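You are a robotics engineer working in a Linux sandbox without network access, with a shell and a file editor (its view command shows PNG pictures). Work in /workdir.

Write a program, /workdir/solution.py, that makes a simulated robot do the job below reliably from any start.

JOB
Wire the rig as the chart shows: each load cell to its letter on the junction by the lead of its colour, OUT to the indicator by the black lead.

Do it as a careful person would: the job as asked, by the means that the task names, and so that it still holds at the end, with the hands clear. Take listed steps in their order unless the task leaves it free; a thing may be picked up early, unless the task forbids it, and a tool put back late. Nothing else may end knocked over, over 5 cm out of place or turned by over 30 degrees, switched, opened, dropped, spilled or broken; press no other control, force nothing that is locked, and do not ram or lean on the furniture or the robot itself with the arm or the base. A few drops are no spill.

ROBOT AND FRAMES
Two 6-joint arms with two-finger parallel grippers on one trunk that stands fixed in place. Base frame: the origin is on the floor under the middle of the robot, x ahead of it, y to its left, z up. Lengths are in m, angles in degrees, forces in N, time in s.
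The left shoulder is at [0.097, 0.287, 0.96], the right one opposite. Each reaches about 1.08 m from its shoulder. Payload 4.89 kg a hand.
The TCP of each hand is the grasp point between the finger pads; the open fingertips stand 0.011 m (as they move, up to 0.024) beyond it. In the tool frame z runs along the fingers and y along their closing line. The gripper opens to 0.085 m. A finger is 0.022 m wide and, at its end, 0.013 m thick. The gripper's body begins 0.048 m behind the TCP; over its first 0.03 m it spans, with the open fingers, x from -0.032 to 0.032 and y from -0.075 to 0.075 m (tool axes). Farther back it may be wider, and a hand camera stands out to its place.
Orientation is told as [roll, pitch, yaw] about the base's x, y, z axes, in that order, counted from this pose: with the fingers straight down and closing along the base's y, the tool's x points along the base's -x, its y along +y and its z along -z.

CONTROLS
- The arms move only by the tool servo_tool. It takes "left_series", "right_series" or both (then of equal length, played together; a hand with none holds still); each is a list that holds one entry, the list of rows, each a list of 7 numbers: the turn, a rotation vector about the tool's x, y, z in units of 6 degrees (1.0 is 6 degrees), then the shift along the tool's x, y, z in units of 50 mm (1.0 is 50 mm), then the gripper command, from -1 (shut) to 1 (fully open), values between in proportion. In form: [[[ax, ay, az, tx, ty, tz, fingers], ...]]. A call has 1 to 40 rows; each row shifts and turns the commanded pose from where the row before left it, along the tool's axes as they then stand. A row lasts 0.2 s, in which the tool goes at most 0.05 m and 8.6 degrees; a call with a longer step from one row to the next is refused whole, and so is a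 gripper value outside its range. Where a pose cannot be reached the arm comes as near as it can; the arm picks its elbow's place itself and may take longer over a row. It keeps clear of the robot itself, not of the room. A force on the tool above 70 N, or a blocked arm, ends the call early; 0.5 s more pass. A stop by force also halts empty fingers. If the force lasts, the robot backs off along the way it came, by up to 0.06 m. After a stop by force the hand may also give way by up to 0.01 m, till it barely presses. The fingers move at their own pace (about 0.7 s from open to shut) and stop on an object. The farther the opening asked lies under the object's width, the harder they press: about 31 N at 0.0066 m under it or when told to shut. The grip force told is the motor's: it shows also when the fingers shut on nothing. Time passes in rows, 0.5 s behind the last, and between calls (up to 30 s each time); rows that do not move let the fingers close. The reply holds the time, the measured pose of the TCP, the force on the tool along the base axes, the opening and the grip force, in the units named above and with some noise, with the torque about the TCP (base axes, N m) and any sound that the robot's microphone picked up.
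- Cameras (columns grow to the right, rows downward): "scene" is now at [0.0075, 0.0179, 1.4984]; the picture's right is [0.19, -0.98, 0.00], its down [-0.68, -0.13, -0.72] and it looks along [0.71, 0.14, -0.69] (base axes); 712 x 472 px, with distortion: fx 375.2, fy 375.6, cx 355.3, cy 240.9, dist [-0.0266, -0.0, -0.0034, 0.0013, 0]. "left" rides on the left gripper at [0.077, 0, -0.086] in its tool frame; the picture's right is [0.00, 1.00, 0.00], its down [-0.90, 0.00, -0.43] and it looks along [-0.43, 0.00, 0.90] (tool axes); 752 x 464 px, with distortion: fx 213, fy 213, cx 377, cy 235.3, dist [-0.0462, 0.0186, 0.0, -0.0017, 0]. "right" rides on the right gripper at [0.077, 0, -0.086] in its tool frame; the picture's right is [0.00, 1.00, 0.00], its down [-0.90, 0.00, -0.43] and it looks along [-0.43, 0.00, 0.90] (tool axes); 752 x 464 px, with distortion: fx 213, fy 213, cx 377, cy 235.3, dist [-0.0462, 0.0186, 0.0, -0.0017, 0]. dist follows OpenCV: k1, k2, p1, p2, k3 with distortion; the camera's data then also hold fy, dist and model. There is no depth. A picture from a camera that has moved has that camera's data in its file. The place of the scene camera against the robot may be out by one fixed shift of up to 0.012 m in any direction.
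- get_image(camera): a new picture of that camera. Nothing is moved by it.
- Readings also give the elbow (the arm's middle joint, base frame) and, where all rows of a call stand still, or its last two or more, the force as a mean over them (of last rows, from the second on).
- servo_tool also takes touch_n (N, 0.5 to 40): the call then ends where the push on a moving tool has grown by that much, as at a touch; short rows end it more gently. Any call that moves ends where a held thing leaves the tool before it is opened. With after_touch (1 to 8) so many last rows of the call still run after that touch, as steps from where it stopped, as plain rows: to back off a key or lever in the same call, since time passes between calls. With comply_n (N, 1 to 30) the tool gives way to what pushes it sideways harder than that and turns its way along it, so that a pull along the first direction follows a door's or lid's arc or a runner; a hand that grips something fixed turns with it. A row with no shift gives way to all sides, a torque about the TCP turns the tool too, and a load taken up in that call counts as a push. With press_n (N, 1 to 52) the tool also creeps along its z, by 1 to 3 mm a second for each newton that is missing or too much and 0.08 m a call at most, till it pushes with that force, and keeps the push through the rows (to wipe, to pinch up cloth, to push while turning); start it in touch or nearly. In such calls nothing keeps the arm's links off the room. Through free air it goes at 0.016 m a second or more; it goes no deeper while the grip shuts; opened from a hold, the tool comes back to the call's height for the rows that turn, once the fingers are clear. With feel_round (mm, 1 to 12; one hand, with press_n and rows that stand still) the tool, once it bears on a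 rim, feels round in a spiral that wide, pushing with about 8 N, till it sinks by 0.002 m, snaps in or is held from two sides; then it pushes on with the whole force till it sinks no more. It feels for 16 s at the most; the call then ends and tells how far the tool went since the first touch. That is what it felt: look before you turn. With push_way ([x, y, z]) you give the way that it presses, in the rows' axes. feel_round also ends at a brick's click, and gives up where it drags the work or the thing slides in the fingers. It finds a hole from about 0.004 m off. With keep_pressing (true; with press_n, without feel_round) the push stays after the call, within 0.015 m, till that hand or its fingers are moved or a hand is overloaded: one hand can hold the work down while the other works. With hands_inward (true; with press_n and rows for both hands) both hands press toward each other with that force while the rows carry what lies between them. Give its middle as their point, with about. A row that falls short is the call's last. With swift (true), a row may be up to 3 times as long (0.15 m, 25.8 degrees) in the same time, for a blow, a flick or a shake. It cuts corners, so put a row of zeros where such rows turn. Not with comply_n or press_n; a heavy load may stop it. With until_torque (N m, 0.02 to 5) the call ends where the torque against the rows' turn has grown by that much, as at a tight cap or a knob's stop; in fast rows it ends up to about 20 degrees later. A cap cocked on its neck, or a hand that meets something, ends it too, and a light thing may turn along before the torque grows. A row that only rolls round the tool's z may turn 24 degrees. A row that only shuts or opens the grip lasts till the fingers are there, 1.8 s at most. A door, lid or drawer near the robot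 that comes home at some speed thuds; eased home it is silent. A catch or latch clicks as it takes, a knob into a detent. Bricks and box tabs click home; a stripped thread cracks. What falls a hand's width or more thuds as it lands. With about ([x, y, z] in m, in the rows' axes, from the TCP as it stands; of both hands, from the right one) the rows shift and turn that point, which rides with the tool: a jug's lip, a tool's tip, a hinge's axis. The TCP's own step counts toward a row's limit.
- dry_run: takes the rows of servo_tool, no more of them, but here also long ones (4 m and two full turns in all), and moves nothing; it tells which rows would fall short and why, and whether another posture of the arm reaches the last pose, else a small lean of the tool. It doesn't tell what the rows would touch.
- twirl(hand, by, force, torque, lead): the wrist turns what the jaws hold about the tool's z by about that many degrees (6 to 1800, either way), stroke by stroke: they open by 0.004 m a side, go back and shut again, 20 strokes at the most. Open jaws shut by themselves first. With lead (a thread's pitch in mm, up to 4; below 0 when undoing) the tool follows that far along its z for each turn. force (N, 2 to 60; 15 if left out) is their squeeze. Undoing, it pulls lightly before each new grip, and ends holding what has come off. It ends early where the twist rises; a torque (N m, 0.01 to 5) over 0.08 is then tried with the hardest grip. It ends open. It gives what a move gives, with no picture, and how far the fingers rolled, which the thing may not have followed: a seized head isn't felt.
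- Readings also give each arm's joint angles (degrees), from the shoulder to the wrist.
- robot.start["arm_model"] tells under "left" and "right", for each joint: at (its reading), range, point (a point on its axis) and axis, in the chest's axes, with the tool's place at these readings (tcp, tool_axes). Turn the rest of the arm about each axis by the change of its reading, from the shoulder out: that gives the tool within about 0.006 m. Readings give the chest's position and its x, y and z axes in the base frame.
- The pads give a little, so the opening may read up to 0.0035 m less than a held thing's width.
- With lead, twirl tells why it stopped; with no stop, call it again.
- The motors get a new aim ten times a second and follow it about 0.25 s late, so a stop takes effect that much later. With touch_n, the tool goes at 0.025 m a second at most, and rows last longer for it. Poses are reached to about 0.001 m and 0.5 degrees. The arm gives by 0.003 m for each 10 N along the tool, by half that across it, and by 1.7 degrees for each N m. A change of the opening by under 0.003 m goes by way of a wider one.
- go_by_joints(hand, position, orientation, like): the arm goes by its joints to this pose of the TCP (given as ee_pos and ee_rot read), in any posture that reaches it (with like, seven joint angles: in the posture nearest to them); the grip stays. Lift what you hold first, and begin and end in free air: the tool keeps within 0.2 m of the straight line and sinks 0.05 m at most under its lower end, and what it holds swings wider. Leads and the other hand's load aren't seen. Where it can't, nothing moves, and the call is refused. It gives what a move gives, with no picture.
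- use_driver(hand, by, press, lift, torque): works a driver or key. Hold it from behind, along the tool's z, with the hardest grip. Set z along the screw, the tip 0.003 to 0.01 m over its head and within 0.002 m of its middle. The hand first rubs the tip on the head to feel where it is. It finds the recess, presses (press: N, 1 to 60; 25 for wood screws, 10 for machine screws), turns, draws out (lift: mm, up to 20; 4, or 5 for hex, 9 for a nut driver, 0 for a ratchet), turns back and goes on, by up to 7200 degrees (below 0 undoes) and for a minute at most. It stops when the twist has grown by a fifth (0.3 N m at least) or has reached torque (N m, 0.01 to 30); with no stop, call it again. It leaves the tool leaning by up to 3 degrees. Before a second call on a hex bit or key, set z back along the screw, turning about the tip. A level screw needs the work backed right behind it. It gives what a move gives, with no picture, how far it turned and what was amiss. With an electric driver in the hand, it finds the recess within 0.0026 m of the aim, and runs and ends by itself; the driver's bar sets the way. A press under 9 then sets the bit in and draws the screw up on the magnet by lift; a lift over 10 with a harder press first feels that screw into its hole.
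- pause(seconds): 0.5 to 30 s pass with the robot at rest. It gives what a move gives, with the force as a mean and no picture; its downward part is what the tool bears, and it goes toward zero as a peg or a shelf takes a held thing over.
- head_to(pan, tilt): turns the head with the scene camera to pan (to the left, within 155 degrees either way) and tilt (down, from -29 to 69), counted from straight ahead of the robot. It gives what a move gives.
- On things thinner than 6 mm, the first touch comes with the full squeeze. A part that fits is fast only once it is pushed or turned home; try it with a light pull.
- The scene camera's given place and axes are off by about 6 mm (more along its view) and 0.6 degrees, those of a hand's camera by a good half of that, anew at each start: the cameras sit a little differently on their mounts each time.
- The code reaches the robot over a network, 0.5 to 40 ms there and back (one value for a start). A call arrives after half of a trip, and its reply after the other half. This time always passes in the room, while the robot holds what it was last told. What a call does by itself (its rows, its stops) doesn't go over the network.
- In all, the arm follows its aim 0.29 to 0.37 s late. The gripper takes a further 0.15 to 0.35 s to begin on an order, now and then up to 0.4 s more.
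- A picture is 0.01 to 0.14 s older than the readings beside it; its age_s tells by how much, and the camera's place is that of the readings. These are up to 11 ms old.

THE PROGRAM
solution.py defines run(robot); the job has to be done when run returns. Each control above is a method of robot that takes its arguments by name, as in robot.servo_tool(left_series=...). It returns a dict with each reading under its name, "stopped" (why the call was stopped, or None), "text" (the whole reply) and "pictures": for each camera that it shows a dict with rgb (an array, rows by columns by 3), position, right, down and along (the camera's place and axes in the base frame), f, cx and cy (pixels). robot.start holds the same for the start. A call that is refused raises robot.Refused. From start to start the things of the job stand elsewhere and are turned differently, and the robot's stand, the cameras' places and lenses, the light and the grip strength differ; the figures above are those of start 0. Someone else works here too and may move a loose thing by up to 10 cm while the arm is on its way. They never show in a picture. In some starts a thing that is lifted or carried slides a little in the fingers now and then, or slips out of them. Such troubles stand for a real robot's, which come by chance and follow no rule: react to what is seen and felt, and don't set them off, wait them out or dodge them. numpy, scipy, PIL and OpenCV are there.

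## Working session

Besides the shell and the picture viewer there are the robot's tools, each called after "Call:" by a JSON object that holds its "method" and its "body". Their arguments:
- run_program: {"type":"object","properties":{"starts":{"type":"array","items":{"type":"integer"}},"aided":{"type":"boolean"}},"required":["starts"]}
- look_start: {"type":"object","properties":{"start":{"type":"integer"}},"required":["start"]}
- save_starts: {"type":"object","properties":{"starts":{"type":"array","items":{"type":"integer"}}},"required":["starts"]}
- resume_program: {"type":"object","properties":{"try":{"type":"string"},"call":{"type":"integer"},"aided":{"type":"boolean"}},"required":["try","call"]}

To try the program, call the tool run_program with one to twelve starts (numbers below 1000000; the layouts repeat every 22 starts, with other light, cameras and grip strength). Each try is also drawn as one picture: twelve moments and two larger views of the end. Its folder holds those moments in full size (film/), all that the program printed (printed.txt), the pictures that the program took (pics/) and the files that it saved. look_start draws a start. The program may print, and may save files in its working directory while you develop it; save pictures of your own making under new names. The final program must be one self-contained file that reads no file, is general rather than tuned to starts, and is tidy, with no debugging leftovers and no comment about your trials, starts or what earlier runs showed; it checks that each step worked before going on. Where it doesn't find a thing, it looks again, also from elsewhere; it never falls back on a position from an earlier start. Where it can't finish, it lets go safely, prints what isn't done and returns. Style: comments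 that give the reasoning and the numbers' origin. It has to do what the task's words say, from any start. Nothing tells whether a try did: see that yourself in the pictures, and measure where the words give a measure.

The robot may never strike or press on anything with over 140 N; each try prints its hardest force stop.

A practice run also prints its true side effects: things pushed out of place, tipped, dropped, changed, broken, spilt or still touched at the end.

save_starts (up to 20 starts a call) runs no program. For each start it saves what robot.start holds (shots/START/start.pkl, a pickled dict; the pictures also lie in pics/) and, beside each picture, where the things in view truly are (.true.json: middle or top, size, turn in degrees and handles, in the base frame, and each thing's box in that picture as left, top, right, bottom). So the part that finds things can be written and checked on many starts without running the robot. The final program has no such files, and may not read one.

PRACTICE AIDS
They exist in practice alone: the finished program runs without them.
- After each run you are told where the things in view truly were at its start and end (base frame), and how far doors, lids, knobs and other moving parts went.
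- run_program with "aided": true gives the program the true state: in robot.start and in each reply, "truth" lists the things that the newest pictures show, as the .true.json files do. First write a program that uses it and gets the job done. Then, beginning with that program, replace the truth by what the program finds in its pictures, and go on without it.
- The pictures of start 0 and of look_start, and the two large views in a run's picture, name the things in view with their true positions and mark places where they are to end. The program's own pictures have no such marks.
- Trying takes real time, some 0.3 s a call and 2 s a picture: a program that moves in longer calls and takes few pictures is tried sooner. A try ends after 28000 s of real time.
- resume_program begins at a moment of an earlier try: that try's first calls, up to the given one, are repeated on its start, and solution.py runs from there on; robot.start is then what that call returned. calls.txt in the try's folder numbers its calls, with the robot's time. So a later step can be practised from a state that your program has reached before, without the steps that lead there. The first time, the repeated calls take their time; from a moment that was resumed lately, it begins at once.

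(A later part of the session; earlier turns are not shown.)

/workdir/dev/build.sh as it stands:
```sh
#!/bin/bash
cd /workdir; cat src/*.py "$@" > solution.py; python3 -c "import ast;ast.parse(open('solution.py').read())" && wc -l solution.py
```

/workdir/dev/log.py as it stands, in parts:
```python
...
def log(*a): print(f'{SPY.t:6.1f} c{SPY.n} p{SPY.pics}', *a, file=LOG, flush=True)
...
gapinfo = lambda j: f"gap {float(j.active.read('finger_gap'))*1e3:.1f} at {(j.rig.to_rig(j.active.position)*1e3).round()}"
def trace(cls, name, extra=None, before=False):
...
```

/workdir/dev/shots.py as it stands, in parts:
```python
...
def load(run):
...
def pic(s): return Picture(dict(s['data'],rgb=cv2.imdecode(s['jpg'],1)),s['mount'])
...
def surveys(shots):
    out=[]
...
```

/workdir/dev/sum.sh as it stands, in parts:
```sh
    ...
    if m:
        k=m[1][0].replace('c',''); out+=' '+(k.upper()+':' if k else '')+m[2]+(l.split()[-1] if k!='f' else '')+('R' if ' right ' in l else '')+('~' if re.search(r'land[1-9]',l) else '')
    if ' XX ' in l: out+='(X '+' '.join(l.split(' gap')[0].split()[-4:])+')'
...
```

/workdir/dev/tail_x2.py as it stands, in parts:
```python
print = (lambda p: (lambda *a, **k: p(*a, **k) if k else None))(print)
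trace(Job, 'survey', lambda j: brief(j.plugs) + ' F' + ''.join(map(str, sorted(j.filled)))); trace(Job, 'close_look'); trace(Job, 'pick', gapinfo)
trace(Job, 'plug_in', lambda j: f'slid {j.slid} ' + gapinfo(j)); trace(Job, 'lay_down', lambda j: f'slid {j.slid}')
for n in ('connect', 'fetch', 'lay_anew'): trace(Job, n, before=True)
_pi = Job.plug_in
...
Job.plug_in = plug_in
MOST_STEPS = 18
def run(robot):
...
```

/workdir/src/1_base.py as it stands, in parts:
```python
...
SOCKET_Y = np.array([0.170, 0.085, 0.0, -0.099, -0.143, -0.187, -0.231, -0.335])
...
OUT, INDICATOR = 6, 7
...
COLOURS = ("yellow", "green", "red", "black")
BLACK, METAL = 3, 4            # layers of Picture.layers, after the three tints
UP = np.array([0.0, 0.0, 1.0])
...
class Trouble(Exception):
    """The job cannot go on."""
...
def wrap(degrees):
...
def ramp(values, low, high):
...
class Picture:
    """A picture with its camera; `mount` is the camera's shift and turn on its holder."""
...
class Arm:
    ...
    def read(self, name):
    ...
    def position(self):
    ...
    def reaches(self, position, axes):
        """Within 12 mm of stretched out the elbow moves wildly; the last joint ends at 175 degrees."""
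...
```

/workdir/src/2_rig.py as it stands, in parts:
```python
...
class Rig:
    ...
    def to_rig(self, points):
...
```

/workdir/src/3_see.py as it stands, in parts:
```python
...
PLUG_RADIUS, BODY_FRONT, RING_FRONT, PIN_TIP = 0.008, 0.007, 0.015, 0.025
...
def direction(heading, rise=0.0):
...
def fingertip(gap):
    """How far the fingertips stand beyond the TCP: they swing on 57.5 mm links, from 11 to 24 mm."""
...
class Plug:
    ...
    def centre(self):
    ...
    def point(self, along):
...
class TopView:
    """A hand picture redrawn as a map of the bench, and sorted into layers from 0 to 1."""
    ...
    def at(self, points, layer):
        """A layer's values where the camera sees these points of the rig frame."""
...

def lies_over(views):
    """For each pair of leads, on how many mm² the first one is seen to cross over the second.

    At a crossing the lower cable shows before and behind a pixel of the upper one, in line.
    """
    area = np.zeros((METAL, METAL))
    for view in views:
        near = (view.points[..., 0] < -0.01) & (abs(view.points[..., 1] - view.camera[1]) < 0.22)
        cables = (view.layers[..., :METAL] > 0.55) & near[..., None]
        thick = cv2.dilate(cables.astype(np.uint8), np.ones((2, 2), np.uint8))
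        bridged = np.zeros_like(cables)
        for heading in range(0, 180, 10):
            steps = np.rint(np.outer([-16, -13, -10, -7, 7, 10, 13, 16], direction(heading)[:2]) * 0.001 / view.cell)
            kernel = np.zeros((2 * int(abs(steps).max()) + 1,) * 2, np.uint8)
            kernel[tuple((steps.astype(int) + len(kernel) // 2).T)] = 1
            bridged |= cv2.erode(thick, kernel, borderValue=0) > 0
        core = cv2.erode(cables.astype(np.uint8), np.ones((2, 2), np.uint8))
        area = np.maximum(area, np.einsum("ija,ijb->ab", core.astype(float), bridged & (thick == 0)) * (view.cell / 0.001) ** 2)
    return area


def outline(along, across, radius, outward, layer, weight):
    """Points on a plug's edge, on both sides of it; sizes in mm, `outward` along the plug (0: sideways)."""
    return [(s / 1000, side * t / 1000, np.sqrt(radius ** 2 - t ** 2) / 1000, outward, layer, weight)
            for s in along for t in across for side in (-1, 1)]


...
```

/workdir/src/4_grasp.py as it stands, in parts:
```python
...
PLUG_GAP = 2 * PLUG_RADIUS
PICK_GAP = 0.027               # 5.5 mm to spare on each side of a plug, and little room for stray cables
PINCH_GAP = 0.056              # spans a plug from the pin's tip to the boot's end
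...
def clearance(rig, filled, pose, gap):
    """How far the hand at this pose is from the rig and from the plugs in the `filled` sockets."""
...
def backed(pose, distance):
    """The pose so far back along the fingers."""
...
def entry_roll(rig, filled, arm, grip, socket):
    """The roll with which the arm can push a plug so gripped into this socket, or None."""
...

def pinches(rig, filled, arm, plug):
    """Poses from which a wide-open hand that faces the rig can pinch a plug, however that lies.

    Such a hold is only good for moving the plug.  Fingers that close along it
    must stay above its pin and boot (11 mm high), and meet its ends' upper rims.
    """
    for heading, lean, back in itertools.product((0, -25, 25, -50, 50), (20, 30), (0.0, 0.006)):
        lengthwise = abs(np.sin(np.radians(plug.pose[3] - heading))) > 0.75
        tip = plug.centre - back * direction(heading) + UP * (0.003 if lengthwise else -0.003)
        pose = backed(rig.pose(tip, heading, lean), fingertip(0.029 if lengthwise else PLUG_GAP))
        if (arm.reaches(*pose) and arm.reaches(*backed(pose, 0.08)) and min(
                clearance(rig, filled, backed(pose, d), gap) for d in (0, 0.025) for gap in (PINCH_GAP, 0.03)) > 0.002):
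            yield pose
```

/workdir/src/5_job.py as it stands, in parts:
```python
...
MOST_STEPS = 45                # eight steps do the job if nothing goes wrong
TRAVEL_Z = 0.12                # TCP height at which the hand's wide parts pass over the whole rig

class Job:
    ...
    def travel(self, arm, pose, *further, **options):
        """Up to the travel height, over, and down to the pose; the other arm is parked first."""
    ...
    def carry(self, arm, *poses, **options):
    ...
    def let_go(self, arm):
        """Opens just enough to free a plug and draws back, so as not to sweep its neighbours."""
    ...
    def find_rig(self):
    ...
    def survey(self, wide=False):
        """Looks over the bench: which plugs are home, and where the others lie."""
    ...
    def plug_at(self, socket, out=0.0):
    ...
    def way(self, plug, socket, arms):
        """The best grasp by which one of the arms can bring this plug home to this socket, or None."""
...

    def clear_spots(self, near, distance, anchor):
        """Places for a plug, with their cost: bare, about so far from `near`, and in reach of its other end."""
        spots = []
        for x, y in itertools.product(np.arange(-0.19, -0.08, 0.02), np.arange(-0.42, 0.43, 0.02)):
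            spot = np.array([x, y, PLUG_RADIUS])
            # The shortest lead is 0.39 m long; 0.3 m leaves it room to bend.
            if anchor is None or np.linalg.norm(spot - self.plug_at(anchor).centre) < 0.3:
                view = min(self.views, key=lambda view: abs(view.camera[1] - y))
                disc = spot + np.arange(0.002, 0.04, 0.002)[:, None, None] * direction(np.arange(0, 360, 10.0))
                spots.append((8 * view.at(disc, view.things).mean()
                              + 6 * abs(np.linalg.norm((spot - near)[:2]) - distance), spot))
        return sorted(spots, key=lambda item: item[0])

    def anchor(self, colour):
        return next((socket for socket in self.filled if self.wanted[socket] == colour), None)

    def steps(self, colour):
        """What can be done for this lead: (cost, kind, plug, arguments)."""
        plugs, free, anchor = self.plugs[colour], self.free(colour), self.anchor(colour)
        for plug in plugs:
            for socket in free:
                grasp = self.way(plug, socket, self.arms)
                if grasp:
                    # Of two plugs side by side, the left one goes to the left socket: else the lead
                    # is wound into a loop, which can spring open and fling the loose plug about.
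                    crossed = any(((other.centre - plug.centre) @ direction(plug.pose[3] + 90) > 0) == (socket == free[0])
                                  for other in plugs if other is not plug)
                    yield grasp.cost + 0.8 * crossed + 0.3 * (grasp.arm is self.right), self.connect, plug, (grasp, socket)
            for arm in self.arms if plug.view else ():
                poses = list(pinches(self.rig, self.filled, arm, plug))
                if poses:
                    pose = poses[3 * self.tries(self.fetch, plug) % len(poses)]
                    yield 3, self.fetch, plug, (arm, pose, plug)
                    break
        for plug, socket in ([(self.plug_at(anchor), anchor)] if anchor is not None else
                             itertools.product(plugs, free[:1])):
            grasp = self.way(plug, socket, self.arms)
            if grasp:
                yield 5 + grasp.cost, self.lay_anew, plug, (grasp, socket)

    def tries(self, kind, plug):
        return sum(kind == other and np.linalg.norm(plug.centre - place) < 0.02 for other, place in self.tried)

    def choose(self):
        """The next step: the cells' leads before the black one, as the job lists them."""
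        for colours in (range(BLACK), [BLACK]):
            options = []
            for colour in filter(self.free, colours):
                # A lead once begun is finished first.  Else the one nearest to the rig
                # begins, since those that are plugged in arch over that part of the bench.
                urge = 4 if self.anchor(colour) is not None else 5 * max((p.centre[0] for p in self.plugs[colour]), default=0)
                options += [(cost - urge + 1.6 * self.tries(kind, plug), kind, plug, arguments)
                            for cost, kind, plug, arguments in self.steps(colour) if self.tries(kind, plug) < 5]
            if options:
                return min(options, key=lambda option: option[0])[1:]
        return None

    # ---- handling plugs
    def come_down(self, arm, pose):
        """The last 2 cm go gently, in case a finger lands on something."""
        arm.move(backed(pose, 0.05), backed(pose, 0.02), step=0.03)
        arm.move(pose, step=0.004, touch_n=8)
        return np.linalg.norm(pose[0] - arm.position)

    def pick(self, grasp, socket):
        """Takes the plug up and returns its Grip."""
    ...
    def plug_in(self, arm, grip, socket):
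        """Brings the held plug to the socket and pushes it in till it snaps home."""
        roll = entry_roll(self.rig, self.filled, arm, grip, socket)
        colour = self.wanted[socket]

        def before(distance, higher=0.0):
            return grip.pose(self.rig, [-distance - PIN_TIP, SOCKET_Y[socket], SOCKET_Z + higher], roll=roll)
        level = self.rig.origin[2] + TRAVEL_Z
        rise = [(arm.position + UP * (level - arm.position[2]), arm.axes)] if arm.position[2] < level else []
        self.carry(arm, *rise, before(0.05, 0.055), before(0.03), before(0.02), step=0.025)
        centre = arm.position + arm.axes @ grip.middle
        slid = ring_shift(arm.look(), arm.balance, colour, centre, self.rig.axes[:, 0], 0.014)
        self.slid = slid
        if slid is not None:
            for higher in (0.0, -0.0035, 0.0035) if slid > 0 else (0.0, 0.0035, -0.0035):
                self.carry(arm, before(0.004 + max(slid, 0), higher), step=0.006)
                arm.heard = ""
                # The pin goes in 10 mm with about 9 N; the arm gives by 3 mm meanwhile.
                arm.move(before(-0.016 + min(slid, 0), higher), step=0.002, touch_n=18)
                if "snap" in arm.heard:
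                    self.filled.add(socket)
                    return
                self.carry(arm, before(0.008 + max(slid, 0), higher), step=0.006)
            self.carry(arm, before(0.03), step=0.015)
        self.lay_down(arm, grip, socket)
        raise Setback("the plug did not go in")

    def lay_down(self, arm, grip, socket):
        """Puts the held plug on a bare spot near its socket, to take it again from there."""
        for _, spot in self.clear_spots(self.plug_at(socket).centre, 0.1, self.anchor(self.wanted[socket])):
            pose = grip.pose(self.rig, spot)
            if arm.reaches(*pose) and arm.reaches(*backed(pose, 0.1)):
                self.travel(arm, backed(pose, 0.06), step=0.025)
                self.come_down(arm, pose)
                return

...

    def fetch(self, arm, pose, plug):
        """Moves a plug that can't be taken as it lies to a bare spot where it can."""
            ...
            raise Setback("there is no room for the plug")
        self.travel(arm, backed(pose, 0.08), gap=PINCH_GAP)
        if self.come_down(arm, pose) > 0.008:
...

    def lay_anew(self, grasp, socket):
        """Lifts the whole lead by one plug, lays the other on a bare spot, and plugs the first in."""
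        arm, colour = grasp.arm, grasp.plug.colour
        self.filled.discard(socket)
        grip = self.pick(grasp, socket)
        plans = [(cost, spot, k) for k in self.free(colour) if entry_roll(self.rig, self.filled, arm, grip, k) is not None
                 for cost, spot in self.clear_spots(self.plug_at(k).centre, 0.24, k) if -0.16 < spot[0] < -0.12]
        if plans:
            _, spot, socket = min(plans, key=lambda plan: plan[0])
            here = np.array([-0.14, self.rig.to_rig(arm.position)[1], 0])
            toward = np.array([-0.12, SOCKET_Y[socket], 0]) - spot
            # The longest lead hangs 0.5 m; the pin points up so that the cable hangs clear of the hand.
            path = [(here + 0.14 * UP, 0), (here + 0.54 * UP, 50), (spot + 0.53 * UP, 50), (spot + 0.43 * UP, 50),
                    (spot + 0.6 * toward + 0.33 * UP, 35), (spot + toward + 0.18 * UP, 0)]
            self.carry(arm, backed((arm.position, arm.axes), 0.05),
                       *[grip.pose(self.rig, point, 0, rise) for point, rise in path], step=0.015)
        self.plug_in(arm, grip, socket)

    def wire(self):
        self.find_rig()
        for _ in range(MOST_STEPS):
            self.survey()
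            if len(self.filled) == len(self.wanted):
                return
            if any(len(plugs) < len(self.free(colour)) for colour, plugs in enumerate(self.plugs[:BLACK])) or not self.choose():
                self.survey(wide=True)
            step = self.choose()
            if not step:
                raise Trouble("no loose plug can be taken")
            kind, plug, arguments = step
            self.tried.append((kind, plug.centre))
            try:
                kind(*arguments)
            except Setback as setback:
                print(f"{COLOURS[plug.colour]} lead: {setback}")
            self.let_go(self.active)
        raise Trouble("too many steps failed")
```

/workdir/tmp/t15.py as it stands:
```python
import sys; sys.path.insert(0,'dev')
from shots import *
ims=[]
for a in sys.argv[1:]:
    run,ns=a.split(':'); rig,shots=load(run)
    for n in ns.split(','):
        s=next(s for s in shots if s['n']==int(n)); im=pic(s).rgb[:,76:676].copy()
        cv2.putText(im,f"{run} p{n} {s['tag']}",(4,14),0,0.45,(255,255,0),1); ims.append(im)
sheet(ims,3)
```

View /workdir/tmp/a.png

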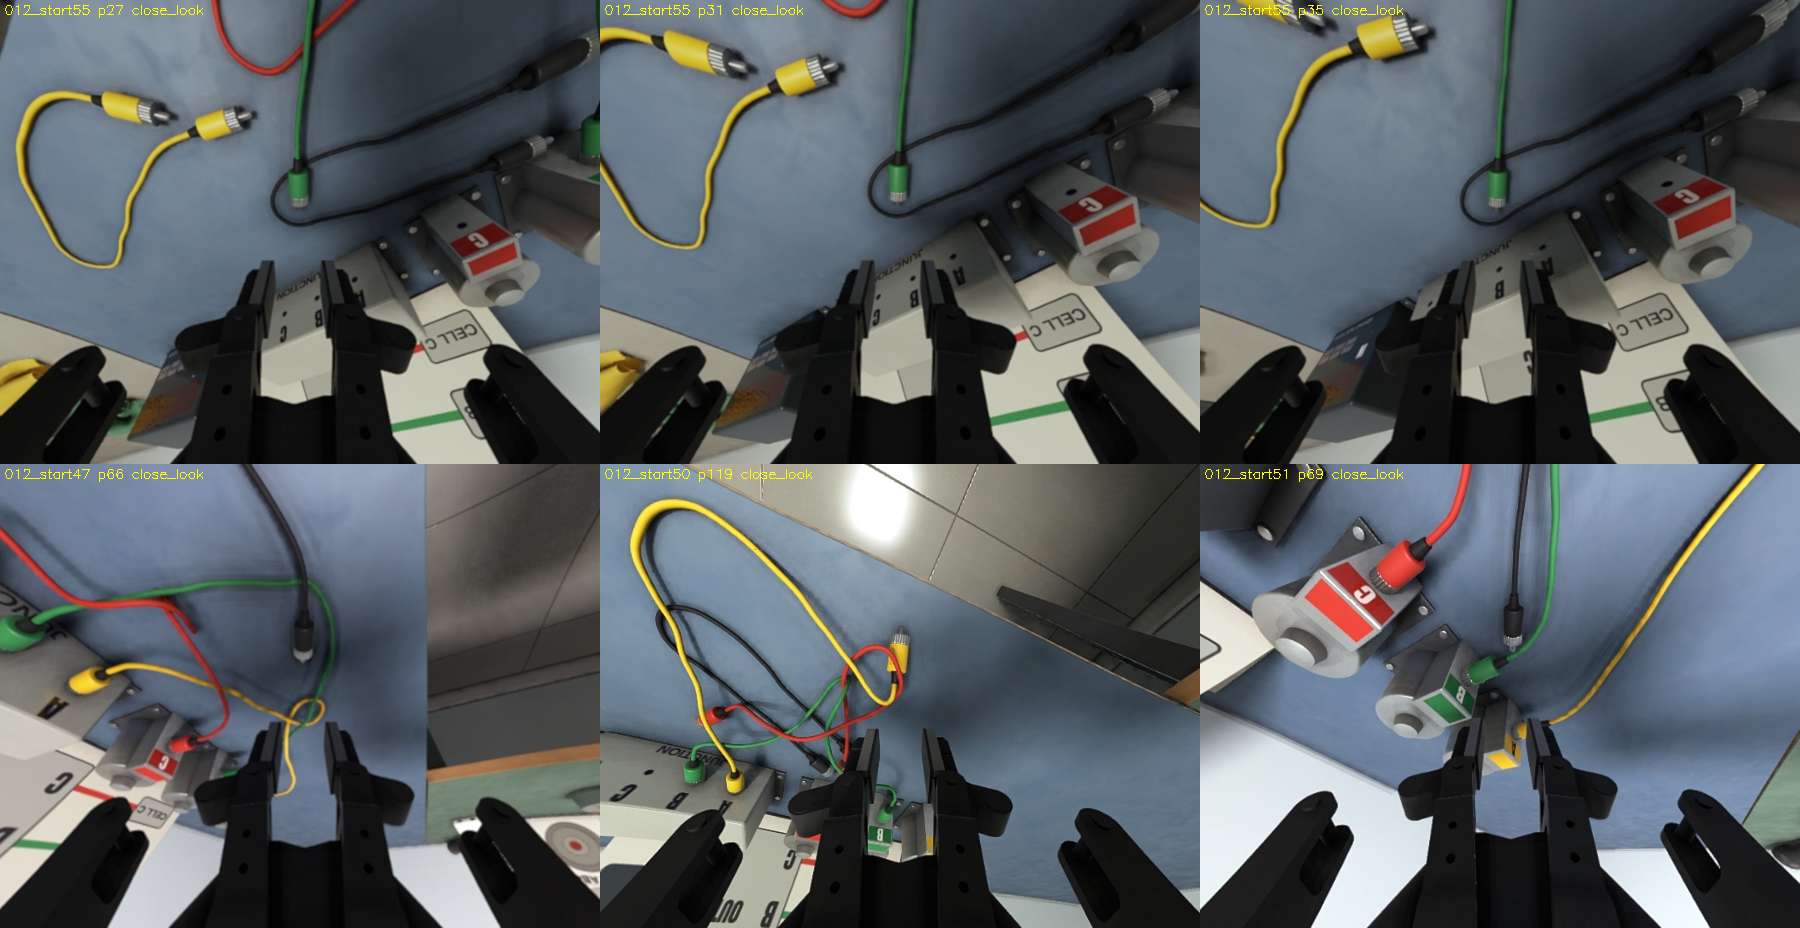

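```bash
cd /workdir && cp -r src src_012 && python3 - <<'E'
import re
def sub(path, old, new):
    s=open(path).read(); assert s.count(old)==1,(path,old[:50],s.count(old)); open(path,'w').write(s.replace(old,new))
def cut(path, a, b, new):
    s=open(path).read(); i=s.index(a); j=s.index(b,i) if b else len(s); open(path,'w').write(s[:i]+new+s[j:])

cut('src/3_see.py','def lies_over','def outline','')
sub('src/1_base.py','BLACK, METAL = 3, 4            # layers of Picture.layers, after the three tints',
 'BLACK, METAL = 3, 4            # layers of a TopView, after the three tints\nLEAD_LENGTH = (0.50, 0.50, 0.43, 0.43)     # from plug to plug')

cut('src/4_grasp.py','def pinches',None,'''def pinches(rig, filled, arm, plug):
    """Poses and openings with which a hand that faces the rig can pinch a plug, however that lies.

    Such a hold is only good for moving the plug.  Up to 45 degrees askew, the
    fingers turn it square as they close.  Fingers that close along it must stay
    above its pin and boot (11 mm high), and meet its ends' upper rims.
    """
    skews = {heading: abs(wrap(2 * (plug.pose[3] - heading))) / 2 for heading in range(-60, 61, 10)}
    for heading in sorted(skews, key=lambda h: skews[h] if skews[h] <= 45 else 135 - skews[h]):
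        if 45 < skews[heading] < 75:
            continue
        skew, lengthwise = np.radians(skews[heading]), skews[heading] > 45
        gap = PINCH_GAP if lengthwise else PICK_GAP + PLUG_GAP * (1 / np.cos(skew) - 1) + 0.022 * np.tan(skew)
        for lean, back in itertools.product((20, 30), (0.0, 0.005)):
            tip = plug.point(-0.002) - back * direction(heading) + UP * (0.003 if lengthwise else -0.002)
            pose = backed(rig.pose(tip, heading, lean), fingertip(0.029 if lengthwise else PLUG_GAP))
            if (arm.reaches(*pose) and arm.reaches(*backed(pose, 0.08)) and min(
                    clearance(rig, filled, backed(pose, d), g) for d in (0, 0.025) for g in (gap, 0.03)) > 0.002):
                yield pose, gap
                break


''')

J='src/5_job.py'
sub(J,"TRAVEL_Z = 0.12 ","ASIDE_Y = 0.36                 # from here on to the left, no cable of a wired cell comes\nTRAVEL_Z = 0.12 ")
cut(J,'    def clear_spots','    def anchor','''    def clear_spots(self, near, distance, anchor):
        """Places for a plug, with their cost: bare, about so far from `near`, and in reach of its other end."""
        spots = []
        for x, y in itertools.product(np.arange(-0.19, -0.08, 0.02), np.arange(-0.44, 0.45, 0.02)):
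            spot = np.array([x, y, PLUG_RADIUS])
            # The shortest lead is 0.39 m long; 0.3 m leaves it room to bend.
            if anchor is None or np.linalg.norm(spot - self.plug_at(anchor).centre) < 0.3:
                view = min(self.views, key=lambda view: abs(view.camera[1] - y))
                # Rings of equal numbers of points, so that what lies nearer counts for more.
                disc = spot + np.arange(0.002, 0.07, 0.002)[:, None, None] * direction(np.arange(0, 360, 6.0))
                spots.append((12 * view.at(disc, view.things).mean() + 3 * abs(x + 0.12)
                              + 5 * abs(np.linalg.norm((spot - near)[:2]) - distance), spot))
        return sorted(spots, key=lambda item: item[0])

''')
cut(J,'    def steps','    # ---- handling plugs','''    def steps(self, colour):
        """What can be done for this lead: (cost, kind, plug, arguments)."""
        plugs, free, anchor = self.plugs[colour], self.free(colour), self.anchor(colour)
        for plug in plugs:
            for socket in free:
                grasp = self.way(plug, socket, self.arms)
                if grasp:
                    yield (grasp.cost + 0.3 * (grasp.arm is self.right) + self.first_plug_cost(plug, socket),
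                           self.connect, plug, (grasp, socket))
            for arm in self.arms if plug.view else ():
                holds = list(pinches(self.rig, self.filled, arm, plug))
                if holds:
                    hold = holds[2 * self.tries(self.fetch, plug) % len(holds)]
                    yield 3 + 4 * (colour == BLACK and anchor is None), self.fetch, plug, (arm, *hold, plug)
                    break
        for plug, socket in ([(self.plug_at(anchor), anchor)] if anchor is not None else
                             itertools.product(plugs, free[:1])):
            grasp = self.way(plug, socket, self.arms)
            if grasp:
                # Of a loose lead, the plug that lies farther from the wired cables is the better handle.
                yield 5 + grasp.cost - 3 * (plug.centre[1] > ASIDE_Y - 0.06), self.lay_anew, plug, (grasp, socket)

    def first_plug_cost(self, plug, socket):
        """What it does to the lead's loose other plug if this one goes straight to this socket."""
        free = self.free(plug.colour)
        if len(free) < 2:
            return 0.0
        if plug.colour == BLACK:
            return 7.0         # it would be dragged in among the wired cables
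        # Of two plugs side by side, the left one goes to the left socket: else the lead is wound
        # into a loop, which can spring open and fling the loose plug about.  And the long way to
        # the cell draws the stiff cable out, while the short one shoves it toward the bench's edge.
        crossed = any(((other.centre - plug.centre) @ direction(plug.pose[3] + 90) > 0) == (socket == free[0])
                      for other in self.plugs[plug.colour] if other is not plug)
        return 2.0 * crossed + 1.5 * (socket != free[0])

    def aside_steps(self):
        """The black lead comes last; till then one of its plugs must stay clear of the others' cables."""
        if all(plug.centre[1] < ASIDE_Y - 0.06 for plug in self.plugs[BLACK]):
            for plug in self.plugs[BLACK]:
                grasp = self.way(plug, OUT, [self.left])
                if grasp:
                    yield grasp.cost + 4 * plug.centre[0], self.set_aside, plug, (grasp,)

    def tries(self, kind, plug):
        return sum(kind == other and np.linalg.norm(plug.centre - place) < 0.02 for other, place in self.tried)

    def leads_to_do(self):
        """In the job's order, but a lead once begun is finished first.

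        From A to C, each lead's cable also keeps to the left of the plugs still lying on the right.
        """
        colours = [self.wanted[socket] for socket in (0, 1, 2, OUT)]
        return sorted(filter(self.free, colours), key=lambda colour: colour == BLACK or self.anchor(colour) is None)

    def choose(self):
        """The next step, as (kind, plug, arguments), or None; what has failed before counts as worse."""
        leads = self.leads_to_do()
        groups = [self.steps(colour) for colour in leads]
        if leads and leads[0] != BLACK and self.anchor(leads[0]) is None and self.anchor(BLACK) is None:
            groups.insert(0, self.aside_steps())
        for group in groups:
            options = [(cost + 1.6 * self.tries(kind, plug), kind, plug, arguments)
                       for cost, kind, plug, arguments in group
                       if self.tries(kind, plug) < (2 if kind == self.set_aside else 5)]
            if options:
                return min(options, key=lambda option: option[0])[1:]
        return None

''')
cut(J,'    def lay_down','    def fetch','''    def lay_down(self, arm, grip, spots, heading=0.0):
        """Puts the held plug on the best of these spots that the arm reaches."""
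        for _, spot in spots:
            pose = grip.pose(self.rig, spot, heading)
            if arm.reaches(*pose) and arm.reaches(*backed(pose, 0.1)):
                lifted = arm.position + UP * max(pose[0][2] + 0.07 - arm.position[2], 0), arm.axes
                self.carry(arm, lifted, backed(pose, 0.06), step=0.02)
                self.come_down(arm, pose)
                return

    def connect(self, grasp, socket):
        self.plug_in(grasp.arm, self.pick(grasp, socket), socket)

    def set_aside(self, grasp):
        spots = self.clear_spots(np.array([-0.12, ASIDE_Y + 0.04, 0]), 0, None)
        self.lay_down(grasp.arm, self.pick(grasp, OUT), [item for item in spots if item[1][1] > ASIDE_Y - 0.01], 90)

''')
sub(J,"        self.lay_down(arm, grip, socket)\n","        self.lay_down(arm, grip, self.clear_spots(self.plug_at(socket).centre, 0.1, self.anchor(colour)))\n")
sub(J,"def fetch(self, arm, pose, plug):","def fetch(self, arm, pose, gap, plug):")
sub(J,"self.travel(arm, backed(pose, 0.08), gap=PINCH_GAP)","self.travel(arm, backed(pose, 0.08), gap=gap)")
cut(J,'    def lay_anew',None,'''    def lay_anew(self, grasp, socket):
        """Lifts the whole lead by one plug, lays the other on a bare spot, and plugs the first in."""
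        arm, colour = grasp.arm, grasp.plug.colour
        length = LEAD_LENGTH[colour]
        self.filled.discard(socket)
        grip = self.pick(grasp, socket)
        # 0.18 m of the lead go into its bend out of the socket; more slack would shove the laid plug away.
        plans = [(cost, spot, k) for k in self.free(colour) if entry_roll(self.rig, self.filled, arm, grip, k) is not None
                 for cost, spot in self.clear_spots(self.plug_at(k).centre, length - 0.18, None) if -0.14 < spot[0] < -0.1]

        def raised(point, height):
            """The pin points up, so that the cable hangs clear of the hand."""
            return grip.pose(self.rig, [*point[:2], height], 0, 50 * ramp(height, 0.18, 0.4))
        for _, spot, k in sorted(plans, key=lambda plan: plan[0]):
            here = np.array([-0.14, self.rig.to_rig(arm.position)[1], 0])
            toward = np.array([-0.11, SOCKET_Y[k], 0]) - spot
            # The hanging plug passes 6 cm over the bench, touches down, and is tipped over by the cable.
            path = [raised(here, 0.14), raised(here, length + 0.09), raised(spot, length + 0.09),
                    raised(spot, length + 0.01), raised(spot + 0.35 * toward, length - 0.06),
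                    raised(spot + 0.75 * toward, 0.6 * length), raised(spot + toward, 0.18)]
            if all(arm.reaches(*pose) for pose in path):
                self.spot = spot
                self.carry(arm, backed((arm.position, arm.axes), 0.05), *path, step=0.015)
                socket = k
                break
        self.plug_in(arm, grip, socket)

    def wire(self):
        self.find_rig()
        for _ in range(MOST_STEPS):
            self.survey()
            leads = self.leads_to_do()
            if not leads:
                return
            step = self.plugs[leads[0]] and self.choose()
            if not step:
                self.survey(wide=True)
                step = self.choose()
            if not step:
                raise Trouble("no loose plug can be taken")
            kind, plug, arguments = step
            self.tried.append((kind, plug.centre))
            try:
                kind(*arguments)
            except Setback as setback:
                print(f"{COLOURS[plug.colour]} lead: {setback}")
            self.let_go(self.active)
        raise Trouble("too many steps failed")
''')
sub('dev/log.py',"for n in ('connect', 'fetch', 'lay_anew')","for n in ('connect', 'fetch', 'lay_anew', 'set_aside')")
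sub('dev/log.py',"f'slid {j.slid} ' + gapinfo(j)); trace(Job, 'lay_down', lambda j: f'slid {j.slid}')","f'slid {j.slid} spot {j.__dict__.pop(\"spot\", \"\")} ' + gapinfo(j)); trace(Job, 'lay_down', lambda j: f'slid {getattr(j, \"slid\", 0)}')")
sub('dev/sum.sh',"if k!='f' else","if k not in ('f','s') else")
sub('dev/tail_x2.py','MOST_STEPS = 18','MOST_STEPS = 22')
E
cat > tmp/t12.py <<'E'
import sys,time; sys.path.insert(0,'dev')
from shots import *
def fake(run,i):
    rig,shots=load(run); S=surveys(shots)[i]
    st=pickle.load(open('shots/0/start.pkl','rb'))
    j=Job(types.SimpleNamespace(start=st)); j.rig=rig; j.wanted=dict(enumerate([0,1,2,0,1,2,3,3])); j.filled=set(S[0]['filled'])
    it=iter(S*3)
    def ov(arm,x,y,roll=0):
        s=next(it); p=pic(s); return TopView(p,rig,s['arm'],[-0.14,rig.to_rig(s['pos'])[1]],np.array([0.18,0.28]),0.001)
    j.overview=ov; return j
if __name__=='__main__':
  for a in sys.argv[1:]:
    run,i=a.split(':')
    j=fake(run,int(i)); t=time.time(); j.survey(); t1=time.time(); c=j.choose(); t2=time.time()
    print(run,i,j.filled,f'{t1-t:.1f} {t2-t1:.1f}',c and (c[0].__name__,c[1].colour,c[1].pose.round(3)))
    col=j.leads_to_do()[0]
    print('   ',col,[(round(float(c),2),k.__name__,p.centre[:2].round(2).tolist(),a[1] if k!=j.fetch else round(float(a[2]),3)) for c,k,p,a in j.steps(col)])
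E
python3 tmp/t12.py 012_start44:0 012_start52:0 012_start55:0 012_start58:0 012_start51:1 012_start48:1; dev/build.sh dev/log.py dev/tail_x2.py
```

```text
012_start44 0 set() 2.1 0.1 ('set_aside', 3, array([ -0.14 ,   0.041,   0.008, 101.35 ,   0.   ]))
    0 [(0.03, 'connect', [-0.22, -0.27], 0), (3.53, 'connect', [-0.22, -0.27], 3), (3.0, 'fetch', [-0.22, -0.27], 0.027), (2.05, 'connect', [-0.19, -0.25], 0), (1.55, 'connect', [-0.19, -0.25], 3), (3.0, 'fetch', [-0.19, -0.25], 0.027), (5.03, 'lay_anew', [-0.22, -0.27], 0), (5.05, 'lay_anew', [-0.19, -0.25], 0)]
012_start52 0 set() 2.3 0.2 ('set_aside', 3, array([-0.098,  0.083,  0.008, 56.163,  0.   ]))
    0 [(0.03, 'connect', [-0.24, -0.26], 0), (3.53, 'connect', [-0.24, -0.26], 3), (3.0, 'fetch', [-0.24, -0.26], 0.04), (2.03, 'connect', [-0.19, -0.26], 0), (1.53, 'connect', [-0.19, -0.26], 3), (3.0, 'fetch', [-0.19, -0.26], 0.04), (5.03, 'lay_anew', [-0.24, -0.26], 0), (5.03, 'lay_anew', [-0.19, -0.26], 0)]
012_start55 0 set() 2.1 0.2 ('set_aside', 3, array([-0.061,  0.085,  0.008, 80.941, -0.   ]))
    0 [(0.03, 'connect', [-0.21, -0.15], 0), (3.53, 'connect', [-0.21, -0.15], 3), (3.0, 'fetch', [-0.21, -0.15], 0.029), (2.03, 'connect', [-0.17, -0.18], 0), (1.53, 'connect', [-0.17, -0.18], 3), (3.0, 'fetch', [-0.17, -0.18], 0.029), (5.03, 'lay_anew', [-0.21, -0.15], 0), (5.03, 'lay_anew', [-0.17, -0.18], 0)]
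012_start58 0 set() 2.5 0.2 ('set_aside', 3, array([ -0.061,   0.15 ,   0.008, 122.471,  -0.   ]))
    0 [(2.03, 'connect', [-0.16, -0.26], 0), (1.53, 'connect', [-0.16, -0.26], 3), (3.0, 'fetch', [-0.16, -0.26], 0.028), (0.03, 'connect', [-0.2, -0.23], 0), (3.53, 'connect', [-0.2, -0.23], 3), (3.0, 'fetch', [-0.2, -0.23], 0.028), (5.03, 'lay_anew', [-0.16, -0.26], 0), (5.03, 'lay_anew', [-0.2, -0.23], 0)]
012_start51 1 {1} 2.2 0.3 ('fetch', 1, array([ -0.036,  -0.238,   0.008, 307.519,  -0.   ]))
    1 [(3.0, 'fetch', [-0.04, -0.24], 0.028), (5.25, 'lay_anew', [-0.02, 0.08], 1)]
012_start48 1 {1} 2.1 0.4 ('fetch', 1, array([ -0.027,  -0.175,   0.008, 319.028,  -0.   ]))
    1 [(3.0, 'fetch', [-0.03, -0.17], 0.027), (5.25, 'lay_anew', [-0.02, 0.08], 1)]
1134 solution.pyTraceback (most recent call last):
  File "<stdin>", line 192, in <module>
  File "<stdin>", line 3, in sub
AssertionError: ('dev/log.py', "for n in ('connect', 'fetch', 'lay_anew')", 0)
```

```bash
cd /workdir && python3 - <<'E'
def sub(path, old, new):
    s=open(path).read(); assert s.count(old)==1,(path,old[:50],s.count(old)); open(path,'w').write(s.replace(old,new))
s=open('dev/log.py').read(); print([l for l in s.splitlines() if 'lay_anew' in l or 'slid' in l])
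E
grep -n "lay_anew\|slid\|MOST" dev/tail_x2.py
```

```text
[]
3:trace(Job, 'plug_in', lambda j: f'slid {j.slid} ' + gapinfo(j)); trace(Job, 'lay_down', lambda j: f'slid {j.slid}')
4:for n in ('connect', 'fetch', 'lay_anew'): trace(Job, n, before=True)
8:MOST_STEPS = 18
```

```bash
cd /workdir && python3 - <<'E'
def sub(path, old, new):
    s=open(path).read(); assert s.count(old)==1,(path,old[:50],s.count(old)); open(path,'w').write(s.replace(old,new))
T='dev/tail_x2.py'
sub(T,"for n in ('connect', 'fetch', 'lay_anew')","for n in ('connect', 'fetch', 'lay_anew', 'set_aside')")
sub(T,"f'slid {j.slid} ' + gapinfo(j)); trace(Job, 'lay_down', lambda j: f'slid {j.slid}')","f'slid {j.slid} spot {j.__dict__.pop(\"spot\", \"\")} ' + gapinfo(j)); trace(Job, 'lay_down', lambda j: f'slid {getattr(j, \"slid\", 0)}')")
sub('dev/sum.sh',"if k!='f' else","if k not in ('f','s') else")
sub(T,'MOST_STEPS = 18','MOST_STEPS = 22')
E
dev/build.sh dev/log.py dev/tail_x2.py
```

```text
1134 solution.py
```

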